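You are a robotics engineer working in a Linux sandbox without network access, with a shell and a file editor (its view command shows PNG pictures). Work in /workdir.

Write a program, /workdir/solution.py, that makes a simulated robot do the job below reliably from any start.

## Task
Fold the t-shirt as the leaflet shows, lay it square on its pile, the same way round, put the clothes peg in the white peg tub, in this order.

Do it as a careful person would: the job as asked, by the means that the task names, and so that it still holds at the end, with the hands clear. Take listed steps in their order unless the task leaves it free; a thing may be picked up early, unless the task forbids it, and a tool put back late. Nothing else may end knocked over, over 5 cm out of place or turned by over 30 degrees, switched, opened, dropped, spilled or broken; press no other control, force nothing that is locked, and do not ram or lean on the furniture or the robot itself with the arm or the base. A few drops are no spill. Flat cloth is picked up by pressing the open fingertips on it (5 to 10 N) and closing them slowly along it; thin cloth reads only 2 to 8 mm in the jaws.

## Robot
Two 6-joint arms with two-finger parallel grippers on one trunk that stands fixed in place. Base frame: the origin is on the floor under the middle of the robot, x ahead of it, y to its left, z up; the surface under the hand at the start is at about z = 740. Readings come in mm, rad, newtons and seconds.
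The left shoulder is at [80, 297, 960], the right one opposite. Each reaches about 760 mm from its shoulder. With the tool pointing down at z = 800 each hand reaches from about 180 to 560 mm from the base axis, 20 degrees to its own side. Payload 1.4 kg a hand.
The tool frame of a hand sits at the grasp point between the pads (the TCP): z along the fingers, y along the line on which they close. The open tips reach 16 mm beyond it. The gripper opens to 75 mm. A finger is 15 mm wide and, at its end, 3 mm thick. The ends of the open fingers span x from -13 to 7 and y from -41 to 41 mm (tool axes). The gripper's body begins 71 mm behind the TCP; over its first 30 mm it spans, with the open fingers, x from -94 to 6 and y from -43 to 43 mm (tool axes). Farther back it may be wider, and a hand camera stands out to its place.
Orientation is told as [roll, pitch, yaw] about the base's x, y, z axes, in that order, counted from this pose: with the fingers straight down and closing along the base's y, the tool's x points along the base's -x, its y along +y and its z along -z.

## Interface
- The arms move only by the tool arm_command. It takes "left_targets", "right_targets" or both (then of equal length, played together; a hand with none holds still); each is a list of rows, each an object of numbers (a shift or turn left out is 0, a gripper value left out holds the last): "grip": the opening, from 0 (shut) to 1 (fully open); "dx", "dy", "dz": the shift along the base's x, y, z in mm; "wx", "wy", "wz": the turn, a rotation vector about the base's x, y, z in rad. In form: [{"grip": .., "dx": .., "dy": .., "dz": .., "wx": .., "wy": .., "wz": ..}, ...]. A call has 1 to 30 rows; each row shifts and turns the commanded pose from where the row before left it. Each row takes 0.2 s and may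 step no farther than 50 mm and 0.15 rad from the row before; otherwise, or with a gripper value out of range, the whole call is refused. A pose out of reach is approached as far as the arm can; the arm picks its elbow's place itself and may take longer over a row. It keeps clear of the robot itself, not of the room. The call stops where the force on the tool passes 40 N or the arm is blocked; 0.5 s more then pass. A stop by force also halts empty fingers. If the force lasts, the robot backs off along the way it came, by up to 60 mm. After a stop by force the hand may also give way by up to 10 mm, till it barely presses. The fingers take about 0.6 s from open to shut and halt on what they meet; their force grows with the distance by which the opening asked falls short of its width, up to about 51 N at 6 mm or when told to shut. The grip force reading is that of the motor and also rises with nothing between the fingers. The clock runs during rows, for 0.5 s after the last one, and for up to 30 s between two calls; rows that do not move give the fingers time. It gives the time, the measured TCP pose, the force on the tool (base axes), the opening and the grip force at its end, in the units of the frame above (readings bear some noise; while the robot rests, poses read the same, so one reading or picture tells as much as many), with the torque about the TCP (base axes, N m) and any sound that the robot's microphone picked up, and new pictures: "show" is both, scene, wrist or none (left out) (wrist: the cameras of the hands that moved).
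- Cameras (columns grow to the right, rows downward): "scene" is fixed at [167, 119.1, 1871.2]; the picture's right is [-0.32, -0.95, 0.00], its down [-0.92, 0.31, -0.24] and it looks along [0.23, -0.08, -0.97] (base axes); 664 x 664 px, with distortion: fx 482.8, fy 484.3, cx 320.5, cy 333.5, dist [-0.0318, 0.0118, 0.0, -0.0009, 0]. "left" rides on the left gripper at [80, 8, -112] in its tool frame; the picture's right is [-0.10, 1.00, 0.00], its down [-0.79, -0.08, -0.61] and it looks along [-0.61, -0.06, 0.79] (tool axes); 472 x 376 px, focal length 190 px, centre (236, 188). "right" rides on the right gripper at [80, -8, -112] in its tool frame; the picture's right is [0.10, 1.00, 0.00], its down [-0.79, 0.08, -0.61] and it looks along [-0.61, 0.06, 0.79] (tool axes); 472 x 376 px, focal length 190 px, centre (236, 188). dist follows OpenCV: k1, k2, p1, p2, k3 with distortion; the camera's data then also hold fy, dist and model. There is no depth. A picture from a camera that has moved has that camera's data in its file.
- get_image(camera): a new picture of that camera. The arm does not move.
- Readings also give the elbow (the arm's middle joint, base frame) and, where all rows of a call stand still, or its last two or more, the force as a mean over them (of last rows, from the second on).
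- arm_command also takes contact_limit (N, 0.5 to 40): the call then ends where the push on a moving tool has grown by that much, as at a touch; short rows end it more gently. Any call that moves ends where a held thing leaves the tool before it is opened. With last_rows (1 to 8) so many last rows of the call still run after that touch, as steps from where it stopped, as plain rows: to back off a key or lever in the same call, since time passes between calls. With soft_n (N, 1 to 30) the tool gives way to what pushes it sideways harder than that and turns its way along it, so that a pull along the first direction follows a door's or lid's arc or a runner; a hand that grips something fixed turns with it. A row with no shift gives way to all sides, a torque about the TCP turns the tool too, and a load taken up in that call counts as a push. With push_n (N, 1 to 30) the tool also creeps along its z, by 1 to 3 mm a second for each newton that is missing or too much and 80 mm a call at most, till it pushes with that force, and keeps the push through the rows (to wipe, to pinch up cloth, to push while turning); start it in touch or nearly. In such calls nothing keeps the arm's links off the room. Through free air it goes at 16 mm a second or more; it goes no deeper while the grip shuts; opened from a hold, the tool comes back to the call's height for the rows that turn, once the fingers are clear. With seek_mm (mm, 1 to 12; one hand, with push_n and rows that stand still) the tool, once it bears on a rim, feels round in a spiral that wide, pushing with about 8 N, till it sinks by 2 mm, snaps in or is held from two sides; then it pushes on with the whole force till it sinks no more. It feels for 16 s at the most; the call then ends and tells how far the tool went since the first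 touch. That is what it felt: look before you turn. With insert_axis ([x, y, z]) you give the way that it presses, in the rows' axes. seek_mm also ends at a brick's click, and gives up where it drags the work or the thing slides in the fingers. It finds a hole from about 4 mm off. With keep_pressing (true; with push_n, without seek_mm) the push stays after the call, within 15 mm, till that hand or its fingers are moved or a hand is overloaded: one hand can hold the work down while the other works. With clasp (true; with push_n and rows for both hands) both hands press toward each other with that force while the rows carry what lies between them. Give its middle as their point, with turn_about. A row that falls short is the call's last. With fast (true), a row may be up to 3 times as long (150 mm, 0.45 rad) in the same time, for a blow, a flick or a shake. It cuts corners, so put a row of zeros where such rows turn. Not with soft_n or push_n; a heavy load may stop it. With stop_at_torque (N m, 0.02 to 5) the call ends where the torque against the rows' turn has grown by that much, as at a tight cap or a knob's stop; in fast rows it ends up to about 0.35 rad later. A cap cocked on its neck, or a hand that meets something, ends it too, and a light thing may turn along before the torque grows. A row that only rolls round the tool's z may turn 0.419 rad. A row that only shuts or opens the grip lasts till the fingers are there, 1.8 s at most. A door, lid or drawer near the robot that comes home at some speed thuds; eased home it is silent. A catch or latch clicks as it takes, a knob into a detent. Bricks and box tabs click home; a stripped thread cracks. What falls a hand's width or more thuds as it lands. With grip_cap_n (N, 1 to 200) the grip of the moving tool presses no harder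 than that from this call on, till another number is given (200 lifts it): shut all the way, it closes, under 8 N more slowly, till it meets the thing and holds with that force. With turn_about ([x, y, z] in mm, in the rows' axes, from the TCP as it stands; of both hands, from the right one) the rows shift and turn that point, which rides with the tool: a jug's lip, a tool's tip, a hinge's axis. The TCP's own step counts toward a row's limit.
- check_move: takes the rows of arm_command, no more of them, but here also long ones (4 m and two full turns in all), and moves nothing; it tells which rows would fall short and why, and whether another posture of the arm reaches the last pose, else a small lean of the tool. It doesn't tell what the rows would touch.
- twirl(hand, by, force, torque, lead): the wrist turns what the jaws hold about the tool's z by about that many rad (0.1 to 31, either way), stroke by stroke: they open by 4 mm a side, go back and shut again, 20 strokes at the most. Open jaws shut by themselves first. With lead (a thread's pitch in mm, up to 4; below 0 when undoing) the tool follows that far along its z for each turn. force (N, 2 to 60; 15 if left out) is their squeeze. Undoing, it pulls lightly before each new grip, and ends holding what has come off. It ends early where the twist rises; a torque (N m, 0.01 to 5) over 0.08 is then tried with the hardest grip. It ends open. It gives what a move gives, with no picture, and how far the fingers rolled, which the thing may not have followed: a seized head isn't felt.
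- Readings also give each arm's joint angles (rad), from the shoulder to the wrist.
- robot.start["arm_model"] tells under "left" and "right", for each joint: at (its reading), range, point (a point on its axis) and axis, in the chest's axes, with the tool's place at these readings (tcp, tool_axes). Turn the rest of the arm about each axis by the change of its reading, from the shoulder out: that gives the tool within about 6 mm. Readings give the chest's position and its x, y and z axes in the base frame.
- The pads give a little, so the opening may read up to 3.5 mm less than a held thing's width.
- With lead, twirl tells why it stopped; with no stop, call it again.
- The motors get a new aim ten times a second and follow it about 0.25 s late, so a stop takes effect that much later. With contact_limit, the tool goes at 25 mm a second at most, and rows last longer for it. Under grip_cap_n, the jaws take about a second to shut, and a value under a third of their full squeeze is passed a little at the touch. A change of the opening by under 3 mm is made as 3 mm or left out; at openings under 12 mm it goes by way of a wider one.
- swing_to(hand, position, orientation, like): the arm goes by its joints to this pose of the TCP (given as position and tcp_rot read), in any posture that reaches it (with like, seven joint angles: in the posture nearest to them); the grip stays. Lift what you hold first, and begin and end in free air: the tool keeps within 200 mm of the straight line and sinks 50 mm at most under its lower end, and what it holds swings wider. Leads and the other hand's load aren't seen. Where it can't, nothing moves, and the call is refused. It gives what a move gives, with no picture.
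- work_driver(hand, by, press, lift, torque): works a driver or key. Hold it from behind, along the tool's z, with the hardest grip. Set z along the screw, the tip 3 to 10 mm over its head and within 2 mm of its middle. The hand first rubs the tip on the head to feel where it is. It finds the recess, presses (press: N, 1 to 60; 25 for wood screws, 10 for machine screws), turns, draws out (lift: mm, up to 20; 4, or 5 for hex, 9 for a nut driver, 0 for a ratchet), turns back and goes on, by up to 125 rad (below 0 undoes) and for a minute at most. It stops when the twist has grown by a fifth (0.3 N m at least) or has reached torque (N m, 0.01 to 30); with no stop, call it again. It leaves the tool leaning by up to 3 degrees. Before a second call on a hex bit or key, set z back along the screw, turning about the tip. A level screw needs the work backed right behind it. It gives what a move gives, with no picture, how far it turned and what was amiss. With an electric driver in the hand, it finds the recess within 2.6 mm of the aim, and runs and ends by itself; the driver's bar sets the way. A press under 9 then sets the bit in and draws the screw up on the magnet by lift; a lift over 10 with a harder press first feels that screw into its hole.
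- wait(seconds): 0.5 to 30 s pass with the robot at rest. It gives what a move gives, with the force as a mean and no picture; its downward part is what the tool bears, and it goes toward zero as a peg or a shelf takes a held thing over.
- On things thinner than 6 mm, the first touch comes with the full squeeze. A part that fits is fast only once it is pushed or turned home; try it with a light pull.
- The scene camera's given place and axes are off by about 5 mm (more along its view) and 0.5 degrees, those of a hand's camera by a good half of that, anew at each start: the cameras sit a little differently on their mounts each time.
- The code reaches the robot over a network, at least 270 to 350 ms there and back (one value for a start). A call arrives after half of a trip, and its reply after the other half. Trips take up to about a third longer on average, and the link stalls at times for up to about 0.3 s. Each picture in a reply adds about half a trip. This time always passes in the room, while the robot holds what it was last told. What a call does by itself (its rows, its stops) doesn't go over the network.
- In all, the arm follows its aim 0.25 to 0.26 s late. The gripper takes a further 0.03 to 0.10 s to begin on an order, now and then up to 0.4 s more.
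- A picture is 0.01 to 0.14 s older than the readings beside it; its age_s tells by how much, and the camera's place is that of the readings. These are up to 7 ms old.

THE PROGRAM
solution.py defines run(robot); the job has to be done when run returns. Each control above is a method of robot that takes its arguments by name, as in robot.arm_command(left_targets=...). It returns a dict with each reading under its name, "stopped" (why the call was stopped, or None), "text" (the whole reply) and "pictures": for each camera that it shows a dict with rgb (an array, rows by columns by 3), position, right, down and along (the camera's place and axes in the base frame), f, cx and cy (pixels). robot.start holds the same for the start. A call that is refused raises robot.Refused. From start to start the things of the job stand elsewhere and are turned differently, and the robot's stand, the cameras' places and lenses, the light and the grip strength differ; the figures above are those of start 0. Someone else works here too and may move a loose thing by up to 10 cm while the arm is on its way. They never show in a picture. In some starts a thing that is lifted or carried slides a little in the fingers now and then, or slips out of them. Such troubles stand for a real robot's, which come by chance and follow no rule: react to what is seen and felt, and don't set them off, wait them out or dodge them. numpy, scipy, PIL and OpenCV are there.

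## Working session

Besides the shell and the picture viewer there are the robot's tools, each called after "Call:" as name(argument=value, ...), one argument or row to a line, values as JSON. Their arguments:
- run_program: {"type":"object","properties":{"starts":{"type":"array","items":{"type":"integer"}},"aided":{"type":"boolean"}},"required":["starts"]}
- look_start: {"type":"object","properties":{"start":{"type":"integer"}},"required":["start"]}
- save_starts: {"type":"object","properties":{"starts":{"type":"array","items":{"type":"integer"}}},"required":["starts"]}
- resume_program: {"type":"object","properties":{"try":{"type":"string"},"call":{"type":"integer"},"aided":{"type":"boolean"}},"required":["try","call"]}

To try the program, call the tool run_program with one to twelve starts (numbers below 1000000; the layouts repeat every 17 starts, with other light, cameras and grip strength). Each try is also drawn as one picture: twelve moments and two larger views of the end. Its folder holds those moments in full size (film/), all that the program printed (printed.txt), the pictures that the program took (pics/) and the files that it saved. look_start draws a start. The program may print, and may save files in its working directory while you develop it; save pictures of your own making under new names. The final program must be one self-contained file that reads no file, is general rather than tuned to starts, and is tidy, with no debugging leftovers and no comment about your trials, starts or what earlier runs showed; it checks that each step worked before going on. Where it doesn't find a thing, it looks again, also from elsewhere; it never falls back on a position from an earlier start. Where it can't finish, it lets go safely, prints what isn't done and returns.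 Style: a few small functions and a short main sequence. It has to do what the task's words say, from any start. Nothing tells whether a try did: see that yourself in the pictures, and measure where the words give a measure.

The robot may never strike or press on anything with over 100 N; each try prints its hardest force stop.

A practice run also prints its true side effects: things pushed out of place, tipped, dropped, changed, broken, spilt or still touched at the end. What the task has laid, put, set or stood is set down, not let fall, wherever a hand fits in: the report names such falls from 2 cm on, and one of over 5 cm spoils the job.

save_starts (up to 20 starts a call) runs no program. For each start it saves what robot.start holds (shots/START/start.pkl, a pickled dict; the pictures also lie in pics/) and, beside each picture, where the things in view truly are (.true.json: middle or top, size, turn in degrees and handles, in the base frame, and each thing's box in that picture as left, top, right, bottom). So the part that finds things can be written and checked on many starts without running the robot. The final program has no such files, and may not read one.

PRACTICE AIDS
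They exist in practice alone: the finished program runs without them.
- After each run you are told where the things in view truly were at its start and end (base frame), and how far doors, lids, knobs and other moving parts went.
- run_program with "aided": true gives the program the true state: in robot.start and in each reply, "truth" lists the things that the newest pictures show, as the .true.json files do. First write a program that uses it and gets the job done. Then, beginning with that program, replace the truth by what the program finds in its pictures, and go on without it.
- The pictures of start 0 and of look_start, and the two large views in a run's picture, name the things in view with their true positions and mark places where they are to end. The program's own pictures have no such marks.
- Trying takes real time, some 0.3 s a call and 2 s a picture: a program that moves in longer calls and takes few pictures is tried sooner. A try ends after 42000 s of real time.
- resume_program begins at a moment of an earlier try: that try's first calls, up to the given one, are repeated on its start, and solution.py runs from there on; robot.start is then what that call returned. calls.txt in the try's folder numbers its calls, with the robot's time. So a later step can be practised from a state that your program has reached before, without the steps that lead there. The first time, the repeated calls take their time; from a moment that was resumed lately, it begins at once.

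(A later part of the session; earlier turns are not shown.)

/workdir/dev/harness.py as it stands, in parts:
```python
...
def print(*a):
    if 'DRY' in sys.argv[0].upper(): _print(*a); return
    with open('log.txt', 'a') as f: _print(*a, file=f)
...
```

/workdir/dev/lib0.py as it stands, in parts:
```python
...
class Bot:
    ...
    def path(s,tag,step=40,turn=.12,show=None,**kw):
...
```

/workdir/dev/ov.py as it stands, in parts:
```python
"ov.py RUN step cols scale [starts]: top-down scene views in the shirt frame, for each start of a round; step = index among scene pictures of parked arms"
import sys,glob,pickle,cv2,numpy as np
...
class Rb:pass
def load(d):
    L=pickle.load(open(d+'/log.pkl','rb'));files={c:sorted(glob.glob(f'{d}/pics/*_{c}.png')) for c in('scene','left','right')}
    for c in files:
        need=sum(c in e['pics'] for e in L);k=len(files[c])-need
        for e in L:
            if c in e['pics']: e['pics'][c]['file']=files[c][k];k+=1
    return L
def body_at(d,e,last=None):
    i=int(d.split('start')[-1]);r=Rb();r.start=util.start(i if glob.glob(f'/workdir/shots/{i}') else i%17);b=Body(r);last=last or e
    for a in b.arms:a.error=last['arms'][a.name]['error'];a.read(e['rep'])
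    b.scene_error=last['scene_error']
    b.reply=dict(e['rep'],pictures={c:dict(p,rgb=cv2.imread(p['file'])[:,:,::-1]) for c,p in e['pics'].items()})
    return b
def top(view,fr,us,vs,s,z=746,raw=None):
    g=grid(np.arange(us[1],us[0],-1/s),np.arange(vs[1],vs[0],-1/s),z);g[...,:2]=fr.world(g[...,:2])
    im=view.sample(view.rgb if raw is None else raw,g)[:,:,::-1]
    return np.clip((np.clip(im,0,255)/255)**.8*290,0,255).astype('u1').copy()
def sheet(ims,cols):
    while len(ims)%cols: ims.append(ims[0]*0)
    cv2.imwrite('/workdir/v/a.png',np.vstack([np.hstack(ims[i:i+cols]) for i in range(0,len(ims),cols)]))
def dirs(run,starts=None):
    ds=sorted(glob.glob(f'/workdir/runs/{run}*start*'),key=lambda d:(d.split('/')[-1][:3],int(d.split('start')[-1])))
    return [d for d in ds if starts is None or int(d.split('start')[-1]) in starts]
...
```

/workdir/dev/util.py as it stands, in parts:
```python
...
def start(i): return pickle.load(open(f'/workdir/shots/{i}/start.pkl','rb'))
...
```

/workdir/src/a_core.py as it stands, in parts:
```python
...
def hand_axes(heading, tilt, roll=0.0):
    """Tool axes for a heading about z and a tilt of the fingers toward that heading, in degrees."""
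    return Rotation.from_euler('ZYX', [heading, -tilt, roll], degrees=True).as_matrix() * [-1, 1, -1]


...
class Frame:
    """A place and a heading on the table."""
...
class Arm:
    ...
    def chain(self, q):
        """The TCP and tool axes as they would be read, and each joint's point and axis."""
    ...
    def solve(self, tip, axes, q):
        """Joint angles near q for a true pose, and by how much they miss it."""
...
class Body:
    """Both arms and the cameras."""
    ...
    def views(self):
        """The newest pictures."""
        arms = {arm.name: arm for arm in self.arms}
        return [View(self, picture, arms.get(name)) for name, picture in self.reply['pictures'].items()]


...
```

View /workdir/v/a.png

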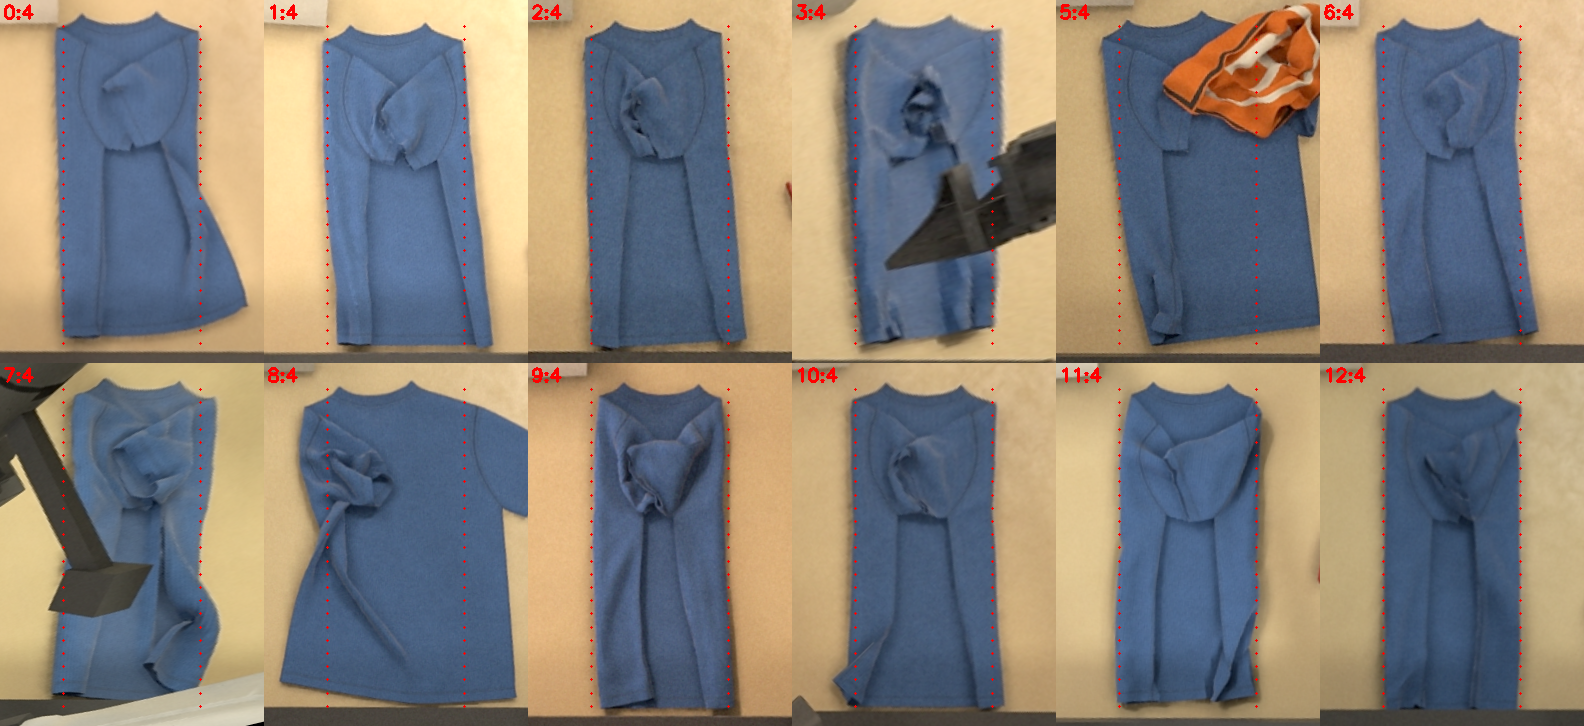

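```bash
cd /workdir/dev; python3 ov.py 005 1,2 8 0.5 None "(-130,270)"; cat > lg.py <<'E'
import sys;from ov import *
np.set_printoptions(precision=0,suppress=True,linewidth=200)
for d in dirs(sys.argv[1]):
    L=pickle.load(open(d+'/log.pkl','rb'));out=[]
    for i,e in enumerate(L):
        if e['who']=='pinch' and L[i-1]['who']=='pinch':
            n=e['moved'][0];m=lambda e:e['arms'][n]['tip']-e['arms'][n]['goal'][0];r=e['rep']
            tilt=np.degrees(np.arcsin(-e['arms'][n]['axes'][2,0]))
            print(d.split('start')[-1],n[0],'x%.0f tilt%.0f'%(e['arms'][n]['tip'][0],tilt),'hov',m(L[i-2]),'press',m(L[i-1]),'F',np.array(L[i-1]['rep'][n+'_contact_force']),'shut',m(e),r[n+'_gripper_width'],round(r[n+'_gripper_force']),'| carried',m(L[i+1]),L[i+1]['rep'][n+'_gripper_width'],'end',m(L[i+2]),'T',round(L[i+3]['T']-L[i-4]['T']))
E
python3 lg.py 005
```

```text
0 l x515 tilt-1 hov [ 0.  2. -1.] press [-1. -0. -1.] F [5. 2. 9.] shut [-5.  5. -0.] 2.3 42 | carried [-0.  0.  4.] 2.3 end [ 4. -4.  2.] T 672
0 l x215 tilt-36 hov [-8.  4. -9.] press [-15.  10.  -1.] F [-2.  0. 10.] shut [-12.  11.  -1.] 2.7 16 | carried [-12.  10.  -5.] 2.7 end [-7.  1. -3.] T 469
0 r x513 tilt-1 hov [-2.  1.  0.] press [-4. -2.  1.] F [-3. -0. 10.] shut [-7. -7.  2.] 2.3 23 | carried [ 3. -6.  1.] 1.9 end [ 5. -1. -0.] T 1105
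0 r x237 tilt-31 hov [-3. -5. -1.] press [6. 3. 4.] F [-1.  0.  7.] shut [1. 1. 5.] 0.0 19 | carried [0. 0. 2.] 0.0 end [-1.  2. -0.] T 353
1 l x515 tilt-1 hov [ 1. -4.  3.] press [-3.  6. -4.] F [ 7. -2. 10.] shut [-6.  9. -3.] 1.6 54 | carried [1. 3. 5.] 1.6 end [-1. -3. -3.] T 654
1 l x193 tilt-31 hov [1. 1. 0.] press [-2.  3.  0.] F [-0.  0.  8.] shut [-2.  9.  3.] 4.8 41 | carried [ 6. -3.  1.] 4.8 end [-1.  2. -0.] T 478
1 r x515 tilt-1 hov [-2. -3.  1.] press [0. 1. 2.] F [-2. -1. 10.] shut [-3. -6.  2.] 2.2 25 | carried [ 6.  3. 18.] 1.9 end [-9. -4. -3.] T 779
1 r x185 tilt-29 hov [0. 0. 0.] press [0. 0. 0.] F [ 2. -1.  4.] shut [0. 0. 0.] 24.0 0 | carried [0. 0. 0.] 0.0 end [-0. -3. -1.] T 89
2 l x518 tilt-1 hov [-0.  2.  0.] press [-2. -0.  3.] F [ 0.  1. 11.] shut [-4.  2.  4.] 2.1 9 | carried [-3.  2.  2.] 1.9 end [ 1. -2.  3.] T 607
2 l x197 tilt-31 hov [-1.  2.  1.] press [-1.  3.  1.] F [-1.  1. 11.] shut [-3.  7.  3.] 0.0 17 | carried [ 3. -4.  3.] 0.0 end [-3.  3. -1.] T 336
2 r x518 tilt-1 hov [-1. -0.  2.] press [-2. -1.  3.] F [-6. -0. 11.] shut [-4. -3.  3.] 2.3 28 | carried [ 2. -5.  2.] 1.7 end [4. 2. 5.] T 632
2 r x198 tilt-33 hov [ 1. -1. -0.] press [-3. -1.  6.] F [-0. -1. 11.] shut [-5. -6.  7.] 0.0 23 | carried [4. 4. 0.] 0.0 end [-3. -3. -1.] T 637
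3 l x574 tilt8 hov [-1. -1. -4.] press [14.  0. 24.] F [-9. -0. 14.] shut [ 1.  3. 12.] 2.0 45 | carried [ 5.  7. 27.] 2.0 end [-3.  0.  1.] T 763
3 l x327 tilt-32 hov [-1. -1. -1.] press [-2.  1.  3.] F [-1. -0.  9.] shut [-6.  2.  3.] 3.1 32 | carried [0. 2. 1.] 3.1 end [-0. -1.  1.] T 382
3 r x576 tilt7 hov [-1.  1. -4.] press [-1. -3. -4.] F [-2. -0.  9.] shut [-5. -6. -4.] 3.1 50 | carried [ -2. -12.  -4.] 2.7 end [2. 2. 0.] T 570
3 r x277 tilt-31 hov [1. 2. 1.] press [ 1. -2. -1.] F [1. 2. 7.] shut [ -2. -13.   1.] 3.7 37 | carried [ 3. -1.  1.] 3.4 end [-0. -1.  0.] T 707
5 l x539 tilt-1 hov [ 0. -1.  3.] press [-0.  2. -6.] F [ 7. -1.  8.] shut [-6.  8. -3.] 2.2 48 | carried [1. 3. 4.] 2.2 end [ 5. -5.  2.] T 698
5 l x226 tilt-31 hov [ 6. -3. -0.] press [-6.  2. -2.] F [2. 1. 4.] shut [-4.  5. -3.] 1.3 6 | carried [-5.  6.  2.] 1.3 end [ 4. -5.  1.] T 413
5 r x541 tilt3 hov [-15.  -1. -18.] press [10.  2. 24.] F [-10.   0.  14.] shut [ -6.  -4. -22.] 1.3 45 | carried [19.  9. 44.] 1.3 end [-2. -1. -3.] T 1426
5 r x227 tilt-33 hov [ 0. -1. -0.] press [-5. -2.  6.] F [-1. -1. 11.] shut [-7. -4.  7.] 0.0 21 | carried [2. 4. 1.] 0.0 end [-4. -1.  1.] T 250
6 l x190 tilt-32 hov [10. -0. -0.] press [-10.   2.   3.] F [-5.  0.  7.] shut [-6.  2.  3.] 2.2 53 | carried [-1.  2.  1.] 2.2 end [-1.  1.  2.] T 599
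6 l x494 tilt-1 hov [0. 2. 1.] press [-3.  1.  2.] F [-0.  0. 10.] shut [-6.  5.  3.] 2.6 43 | carried [-1. -1.  3.] 2.2 end [-2.  1.  1.] T 542
6 r x188 tilt-32 hov [7. 5. 0.] press [-6. -6.  5.] F [ 1.  0. 10.] shut [ -8. -10.   6.] 0.0 8 | carried [ 1. -1.  1.] 0.0 end [1. 1. 2.] T 277
6 r x516 tilt-2 hov [9. 4. 8.] press [-9. -5.  2.] F [-2.  0. 12.] shut [-12.  -9.   3.] 2.2 23 | carried [ -3. -10.  -1.] 1.9 end [1. 2. 0.] T 1086
7 l x191 tilt-30 hov [ 4. -5.  2.] press [-3.  7. -3.] F [ 1. -2.  6.] shut [-3.  8. -1.] 0.0 26 | carried [-2.  1.  2.] 0.0 end [-1.  3. -2.] T 288
7 l x518 tilt-2 hov [14. -4. 14.] press [-11.   5.  -5.] F [-4.  0.  9.] shut [-14.  10.  -4.] 2.2 30 | carried [-6.  9. -1.] 2.2 end [ 1. -5.  0.] T 617
7 r x191 tilt-31 hov [10. -3. -1.] press [-7.  2. -0.] F [-3. -1.  6.] shut [-3. -0.  0.] 3.2 33 | carried [-3.  0.  2.] 3.2 end [ 1. -0.  2.] T 339
7 r x514 tilt-1 hov [ 2. -0.  2.] press [-5. -1. -1.] F [-1.  0.  7.] shut [-11.  -6.   0.] 1.8 35 | carried [2. 4. 9.] 1.4 end [2. 1. 4.] T 678
8 l x201 tilt-30 hov [-0. -1.  0.] press [ 3.  3. -3.] F [-3.  1.  5.] shut [ 4.  3. -2.] 0.8 0 | carried [ 5. -4.  2.] 0.8 end [-1.  2. -0.] T 245
8 l x519 tilt-1 hov [0. 1. 1.] press [-2.  0. -2.] F [-0.  0.  9.] shut [-5.  4. -2.] 1.4 57 | carried [3. 4. 7.] 0.8 end [ 1. -1. -1.] T 585
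8 r x196 tilt-31 hov [-2. -4.  0.] press [ 2. -0.  6.] F [-3. -1. 10.] shut [-0.  1.  6.] 0.3 0 | carried [5. 7. 1.] 0.4 end [-2. -2.  1.] T 285
8 r x521 tilt-0 hov [ 0. -0.  2.] press [-2. -1.  6.] F [-5. -0. 13.] shut [-3. -4.  7.] 1.3 4 | carried [0. 0. 0.] 0.7 end [-5. -1.  4.] T 420
9 l x249 tilt-10 hov [-1.  3. -1.] press [0. 0. 1.] F [-1.  1.  9.] shut [-1.  6.  2.] 3.2 37 | carried [ 3. -4.  4.] 3.2 end [-3.  4.  0.] T 559
9 l x488 tilt-1 hov [ 1.  0. -0.] press [-4.  1. -1.] F [ 4. -1.  9.] shut [-12.   7.   0.] 2.0 16 | carried [ 5. -2.  5.] 1.8 end [ 0.  0. -3.] T 571
9 r x245 tilt-11 hov [-0. -4. -1.] press [-1.  1. -2.] F [0. 2. 4.] shut [ 2.  1. -1.] 0.0 9 | carried [3. 5. 2.] 0.0 end [ 2. -2. -2.] T 182
9 r x516 tilt-1 hov [ 0. -1. -0.] press [-2. -2. -3.] F [-2.  1.  8.] shut [-6. -6. -2.] 2.5 25 | carried [-1.  4.  2.] 2.5 end [ 1. -0.  4.] T 716
10 l x302 tilt-11 hov [ 0. -2.  0.] press [-2.  3. -2.] F [ 2. -2.  5.] shut [-4.  5. -1.] 0.0 22 | carried [ 3. -3.  4.] 0.0 end [-1.  0. -1.] T 314
10 l x525 tilt-1 hov [-0.  1. -3.] press [-2.  1. -1.] F [-1. -1.  6.] shut [-9.  7.  1.] 1.7 36 | carried [-0. -0.  6.] 1.6 end [-0.  1. -1.] T 527
10 r x300 tilt-11 hov [ 2. -1.  0.] press [-2. -1. -1.] F [-0. -2. 10.] shut [-3. -6. -1.] 0.0 41 | carried [5. 4. 2.] 0.0 end [-5. -6. -4.] T 263
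10 r x525 tilt-0 hov [0. 1. 2.] press [-2. -1. -2.] F [6. 0. 9.] shut [-6. -8. -1.] 2.2 29 | carried [-3. -4.  2.] 1.8 end [2. 3. 2.] T 1159
11 l x502 tilt-0 hov [-1.  1.  0.] press [-0. -0. -0.] F [ 4.  0. 10.] shut [-3.  5.  1.] 2.3 56 | carried [2. 1. 2.] 2.3 end [ 3. -2.  0.] T 709
11 l x233 tilt-32 hov [-1. -1.  0.] press [-2.  5.  3.] F [-2.  0.  7.] shut [-1.  6.  4.] 2.0 36 | carried [-1.  6.  1.] 2.0 end [ 1. -4.  2.] T 432
11 r x496 tilt-1 hov [-2. -3. -1.] press [-1.  1. -1.] F [-3. -1.  9.] shut [-5. -5. -1.] 2.3 53 | carried [-0. -3.  3.] 2.3 end [4. 1. 3.] T 568
11 r x235 tilt-30 hov [ 1. -0.  0.] press [-1. -1. -0.] F [-0. -1.  6.] shut [ 1. -2.  1.] 2.0 60 | carried [-1. -4.  1.] 2.0 end [4. 5. 1.] T 606
12 l x196 tilt-32 hov [-2. -0.  0.] press [1. 1. 3.] F [-0. -1.  9.] shut [-4.  7.  5.] 2.6 58 | carried [ 2. -2.  5.] 2.6 end [-1. -1.  3.] T 580
12 l x486 tilt-1 hov [ 4. -0.  3.] press [-1. -0.  3.] F [ 2. -1. 11.] shut [-7.  7.  4.] 2.4 32 | carried [-3.  0.  4.] 2.4 end [ 2. -3.  5.] T 576
12 r x198 tilt-30 hov [ 3. -4. -1.] press [3. 3. 2.] F [-4. -1.  6.] shut [5. 2. 2.] 3.2 38 | carried [6. 8. 3.] 3.2 end [-8. -5.  0.] T 347
12 r x469 tilt-1 hov [3. 1. 3.] press [ 0. -1.  0.] F [-3. -1.  8.] shut [-7. -7.  1.] 3.2 38 | carried [-1.  1.  3.] 3.2 end [-0. -2.  2.] T 864
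```

View /workdir/v/a.png

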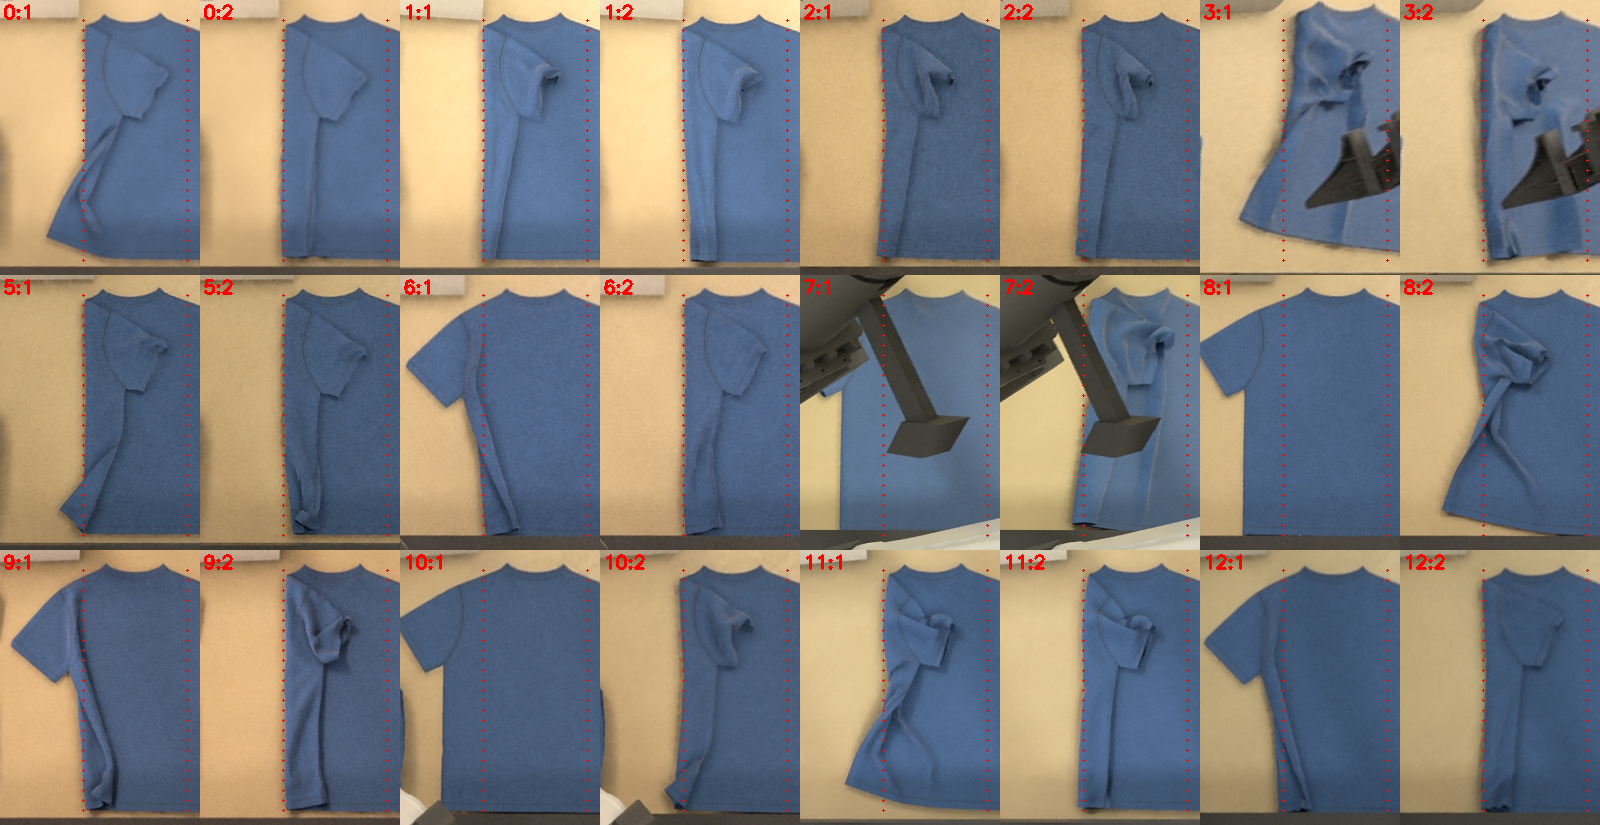

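```bash
cd /workdir/dev; cat > fr2.py <<'E'
from ov import *
np.set_printoptions(precision=2,suppress=True,linewidth=200)
D=[]
for d in dirs('005'):
    L=pickle.load(open(d+'/log.pkl','rb'))
    for i,e in enumerate(L[1:],1):
        if not e['ok'] or any(not x['ok'] for x in L[:i]): continue
        for n in e['moved']:
            a=e['arms'][n];p=L[i-1]['arms'][n]
            if a['goal'][3]: continue
            D.append((int(d.split('start')[-1]),n,e['who'],i,np.degrees(a['order']-a['q']),a['slack'],np.degrees(a['q']-p['q']),a['q'],np.degrees(a['sag'])))
for who in('survey','look','hover','flip'):
  print(who)
  for j in range(6):
    o=''
    for sg in(1,-1):
        for lo,hi in((.15,3),(3,999)):
            v=np.array([x[4][j] for x in D if x[2]==who and x[5][j]*sg>.99 and lo<x[6][j]*sg<hi])
            o+=f' {sg:+d} {"slow" if lo<1 else "long"} n={len(v):3d} {v.mean() if len(v) else 0:5.2f}+-{v.std() if len(v) else 0:.2f} |'
    print('  J',j+1,o)
for s,n in((6,'left'),(7,'left')):
  for x in D:
    if x[0]==s and x[1]==n and x[2]=='hover':print(s,x[3],'lag',x[4],'slack',x[5].round(1),'mv',x[6].round(1))
E
python3 fr2.py
```

```text
survey
  J 1  +1 slow n= 10  0.44+-0.08 | +1 long n= 26  0.35+-0.14 | -1 slow n= 21 -0.45+-0.09 | -1 long n= 31 -0.32+-0.20 |
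  J 2  +1 slow n=  2  1.48+-0.05 | +1 long n= 45  1.17+-0.32 | -1 slow n=  4 -1.89+-0.20 | -1 long n= 41 -1.50+-0.37 |
  J 3  +1 slow n=  0  0.00+-0.00 | +1 long n= 48  0.86+-0.30 | -1 slow n=  0  0.00+-0.00 | -1 long n= 45 -0.94+-0.65 |
  J 4  +1 slow n=  7  0.53+-0.41 | +1 long n= 35  0.83+-0.21 | -1 slow n=  4 -0.74+-0.28 | -1 long n= 49 -0.95+-0.33 |
  J 5  +1 slow n=  3  0.76+-0.12 | +1 long n= 36  0.70+-0.16 | -1 slow n= 12 -0.74+-0.17 | -1 long n= 31 -0.84+-0.20 |
  J 6  +1 slow n=  0  0.00+-0.00 | +1 long n= 48  0.81+-0.18 | -1 slow n=  0  0.00+-0.00 | -1 long n= 48 -0.86+-0.15 |
look
  J 1  +1 slow n= 18  0.38+-0.17 | +1 long n= 45  0.15+-0.50 | -1 slow n= 20 -0.13+-0.79 | -1 long n=217 -0.16+-0.52 |
  J 2  +1 slow n=  4  0.85+-0.14 | +1 long n=134  1.27+-0.86 | -1 slow n= 27 -1.13+-0.39 | -1 long n=125 -1.09+-1.18 |
  J 3  +1 slow n= 27  1.11+-0.96 | +1 long n= 43 -0.11+-1.58 | -1 slow n= 18 -1.17+-0.84 | -1 long n=144 -1.25+-1.88 |
  J 4  +1 slow n= 56  1.19+-1.11 | +1 long n=150  0.85+-1.26 | -1 slow n= 17 -0.52+-0.36 | -1 long n= 61 -0.20+-0.70 |
  J 5  +1 slow n= 55  0.39+-0.41 | +1 long n= 99  0.79+-0.41 | -1 slow n= 32 -0.70+-0.48 | -1 long n= 58 -0.69+-0.43 |
  J 6  +1 slow n=  6  1.02+-0.22 | +1 long n= 68  0.78+-0.62 | -1 slow n= 33 -0.68+-0.49 | -1 long n=211 -0.79+-0.59 |
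hover
  J 1  +1 slow n= 28  0.38+-0.16 | +1 long n= 15  0.38+-0.41 | -1 slow n=  8 -0.49+-0.12 | -1 long n=  1 -0.57+-0.00 |
  J 2  +1 slow n= 91  1.28+-0.90 | +1 long n= 58  1.09+-1.07 | -1 slow n=  0  0.00+-0.00 | -1 long n=  1  1.49+-0.00 |
  J 3  +1 slow n= 70  0.38+-0.77 | +1 long n= 42  0.26+-0.65 | -1 slow n=  7 -1.06+-1.02 | -1 long n=  4  0.69+-2.53 |
  J 4  +1 slow n=  0  0.00+-0.00 | +1 long n=  2 -1.33+-1.02 | -1 slow n= 72 -0.63+-0.53 | -1 long n= 80 -0.92+-0.63 |
  J 5  +1 slow n= 34  0.71+-0.20 | +1 long n=  2  0.61+-0.17 | -1 slow n= 51 -0.80+-0.17 | -1 long n= 29 -0.86+-0.23 |
  J 6  +1 slow n= 19  0.76+-0.21 | +1 long n= 50  0.83+-0.33 | -1 slow n=  8 -0.99+-0.25 | -1 long n= 58 -0.93+-0.23 |
flip
  J 1  +1 slow n= 18  0.63+-0.41 | +1 long n= 91  0.31+-0.35 | -1 slow n=  1 -0.31+-0.00 | -1 long n=  0  0.00+-0.00 |
  J 2  +1 slow n= 35  1.64+-0.68 | +1 long n= 71  1.35+-0.66 | -1 slow n=  5 -1.10+-0.70 | -1 long n=  0  0.00+-0.00 |
  J 3  +1 slow n= 23  0.79+-0.61 | +1 long n=  8  0.72+-0.78 | -1 slow n= 15 -1.44+-0.65 | -1 long n= 62 -1.29+-1.06 |
  J 4  +1 slow n=  1  1.83+-0.00 | +1 long n=  4  1.10+-0.36 | -1 slow n= 44 -1.26+-0.64 | -1 long n= 46 -1.20+-0.75 |
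  J 5  +1 slow n= 20  1.07+-0.77 | +1 long n= 15  1.15+-0.28 | -1 slow n= 35 -1.08+-0.38 | -1 long n= 20 -1.03+-0.64 |
  J 6  +1 slow n= 20  1.31+-0.75 | +1 long n= 70  1.31+-0.57 | -1 slow n= 15 -1.24+-0.41 | -1 long n= 31 -1.61+-0.26 |
6 7 lag [ 0.55  1.24  0.07 -1.3  -0.91  0.72] slack [ 1.  1.  1. -1. -1.  1.] mv [  3.3  18.3  23.8 -11.1  -4.    1.4]
6 8 lag [ 0.38  1.22  0.01 -0.89 -0.75 -0.85] slack [ 1.   1.   0.2 -1.  -1.  -1. ] mv [ 0.3  4.1 -1.5 -4.7 -0.7 -3.2]
6 9 lag [ 0.11  0.82  0.52 -0.87  0.41  1.03] slack [ 0.  1.  1. -1. -0.  1.] mv [-0.2  2.5  1.6 -1.8  0.1  4.5]
6 10 lag [ 0.07  1.01 -0.65 -0.88  0.8  -1.18] slack [ 0.4  1.  -1.  -1.   0.6 -1. ] mv [ 0.2  0.9 -1.7 -1.5  0.4 -3.9]
6 21 lag [ 0.53  1.45  0.62 -1.75  0.74  0.98] slack [ 1.  1.  1. -1.  1.  1.] mv [  0.6   6.3  18.  -22.7   2.1   0.9]
6 22 lag [ 0.53  1.28  0.89 -1.1  -0.57 -1.07] slack [ 1.  1.  1. -1. -1. -1.] mv [ 0.3  1.6  1.1 -4.4 -1.8 -3. ]
6 23 lag [ 0.54  1.52  0.72 -0.98  0.52  0.8 ] slack [ 1.  1.  1. -1.  1.  1.] mv [ 0.   0.6  1.  -1.   2.   4.1]
7 7 lag [ 0.44  1.86 -0.01 -1.43 -1.06 -0.36] slack [ 1.   1.   1.  -1.  -1.   0.3] mv [  5.   13.8  21.3 -12.2 -20.9  -0.2]
7 8 lag [ 0.7   1.43 -0.11 -0.98  0.66 -0.15] slack [ 1.   1.   0.4 -1.   0.8  0.5] mv [ 0.2  3.6 -0.8 -3.7  0.5  0.1]
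7 9 lag [ 0.44  1.31  0.2  -0.52 -0.79 -0.61] slack [ 1.   1.   1.  -1.  -0.5  0.3] mv [ 0.5  1.2  1.2 -1.7 -0.1  0. ]
7 10 lag [-0.04  1.42 -1.21 -0.43 -0.89 -0.65] slack [-0.5  1.  -0.8 -1.  -1.   0.1] mv [-0.3  0.9 -1.1 -0.8 -0.6 -0.4]
7 21 lag [-0.36 -2.15  1.13 -1.   -0.72 -0.94] slack [-0.9 -1.   1.  -1.  -1.  -1. ] mv [ -3.9  15.3   2.6  -4.1 -11.   -5.4]
7 22 lag [ 0.14  0.84  1.66 -1.26  0.46  0.72] slack [ 0.8  1.   1.  -1.   1.   1. ] mv [ 0.4  0.1  1.5 -4.1  1.5  4.1]
7 23 lag [-0.06  0.87  0.13 -0.52 -0.82 -0.92] slack [ 0.2  1.   1.  -1.  -1.  -1. ] mv [-0.1  0.7  3.4 -2.8 -1.9 -4.7]
7 24 lag [ 0.09  1.58 -0.02 -0.18  0.7   1.02] slack [ 0.3  1.  -1.  -1.   1.   1. ] mv [-0.1 -0.3 -3.  -0.8  1.6  4.4]
```

```bash
cd /workdir/dev; cat > ov2.py <<'E'
from ov import *
ims=[]
for d in dirs('005',(0,1,2,6,9,10,11,12)):
    L=load(d);E=[i for i,e in enumerate(L) if 'shirt' in e.get('notes',{})];fr=Frame(*L[E[0]]['notes']['shirt'])
    for k,cam in((2,'right'),(4,'left')):
        e=L[E[k]-1];b=body_at(d,e);v=[v for v in b.views() if v.arm.name==cam][0]
        im=top(v,fr,(200,510),(-140,140),1.3,z=750,raw=b.reply['pictures'][cam]['rgb']);cv2.putText(im,d.split('start')[-1]+':'+str(k),(3,18),0,.6,(0,0,255),2);ims.append(im)
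sheet(ims,4)
E
python3 ov2.py; python3 - <<'E'
import sys;sys.path.insert(0,'/workdir/dev')
from ov import *
r=Rb();r.start=util.start(0);b=Body(r);a=b.left
for j3 in(0.05,.15,.24,.33,.45,.6,.75,.9):
    P=a.chain(np.array([0,.8,j3,.5,1.57,0]))[2];print(j3,np.linalg.norm(P[3]-P[1]).round(1),end='; ')
print()
for tilt in(0,10,20,30,40,45,50):
    o=[]
    for lim in(.45,.6,.75,.9):
        q=np.array([0,.8,1.3,.9,1.57,0])
        for x in range(400,800,3):
            q,m=a.solve(np.array([x,300,742.]),hand_axes(0,tilt),q)
            if m>.5 or q[2]<lim:break
        o.append(x-60)
    print(tilt,o,q.round(2))
E
```

```text
0.05 513.9; 0.15 515.7; 0.24 516.2; 0.33 515.7; 0.45 513.4; 0.6 507.9; 0.75 499.6; 0.9 488.4; 
0 [493, 487, 478, 466] [-0.   1.2  0.9  1.1  1.6 -0. ]
10 [532, 526, 517, 508] [-0.   1.2  0.9  0.9  1.6 -0. ]
20 [577, 571, 562, 550] [-0.   1.2  0.9  0.7  1.6 -0. ]
30 [622, 616, 607, 595] [-0.   1.2  0.9  0.5  1.6 -0. ]
40 [664, 658, 649, 637] [-0.   1.2  0.9  0.3  1.6 -0. ]
45 [682, 676, 667, 658] [-0.   1.3  0.9  0.2  1.6 -0. ]
50 [700, 694, 685, 676] [-0.   1.3  0.9  0.1  1.6 -0. ]
```

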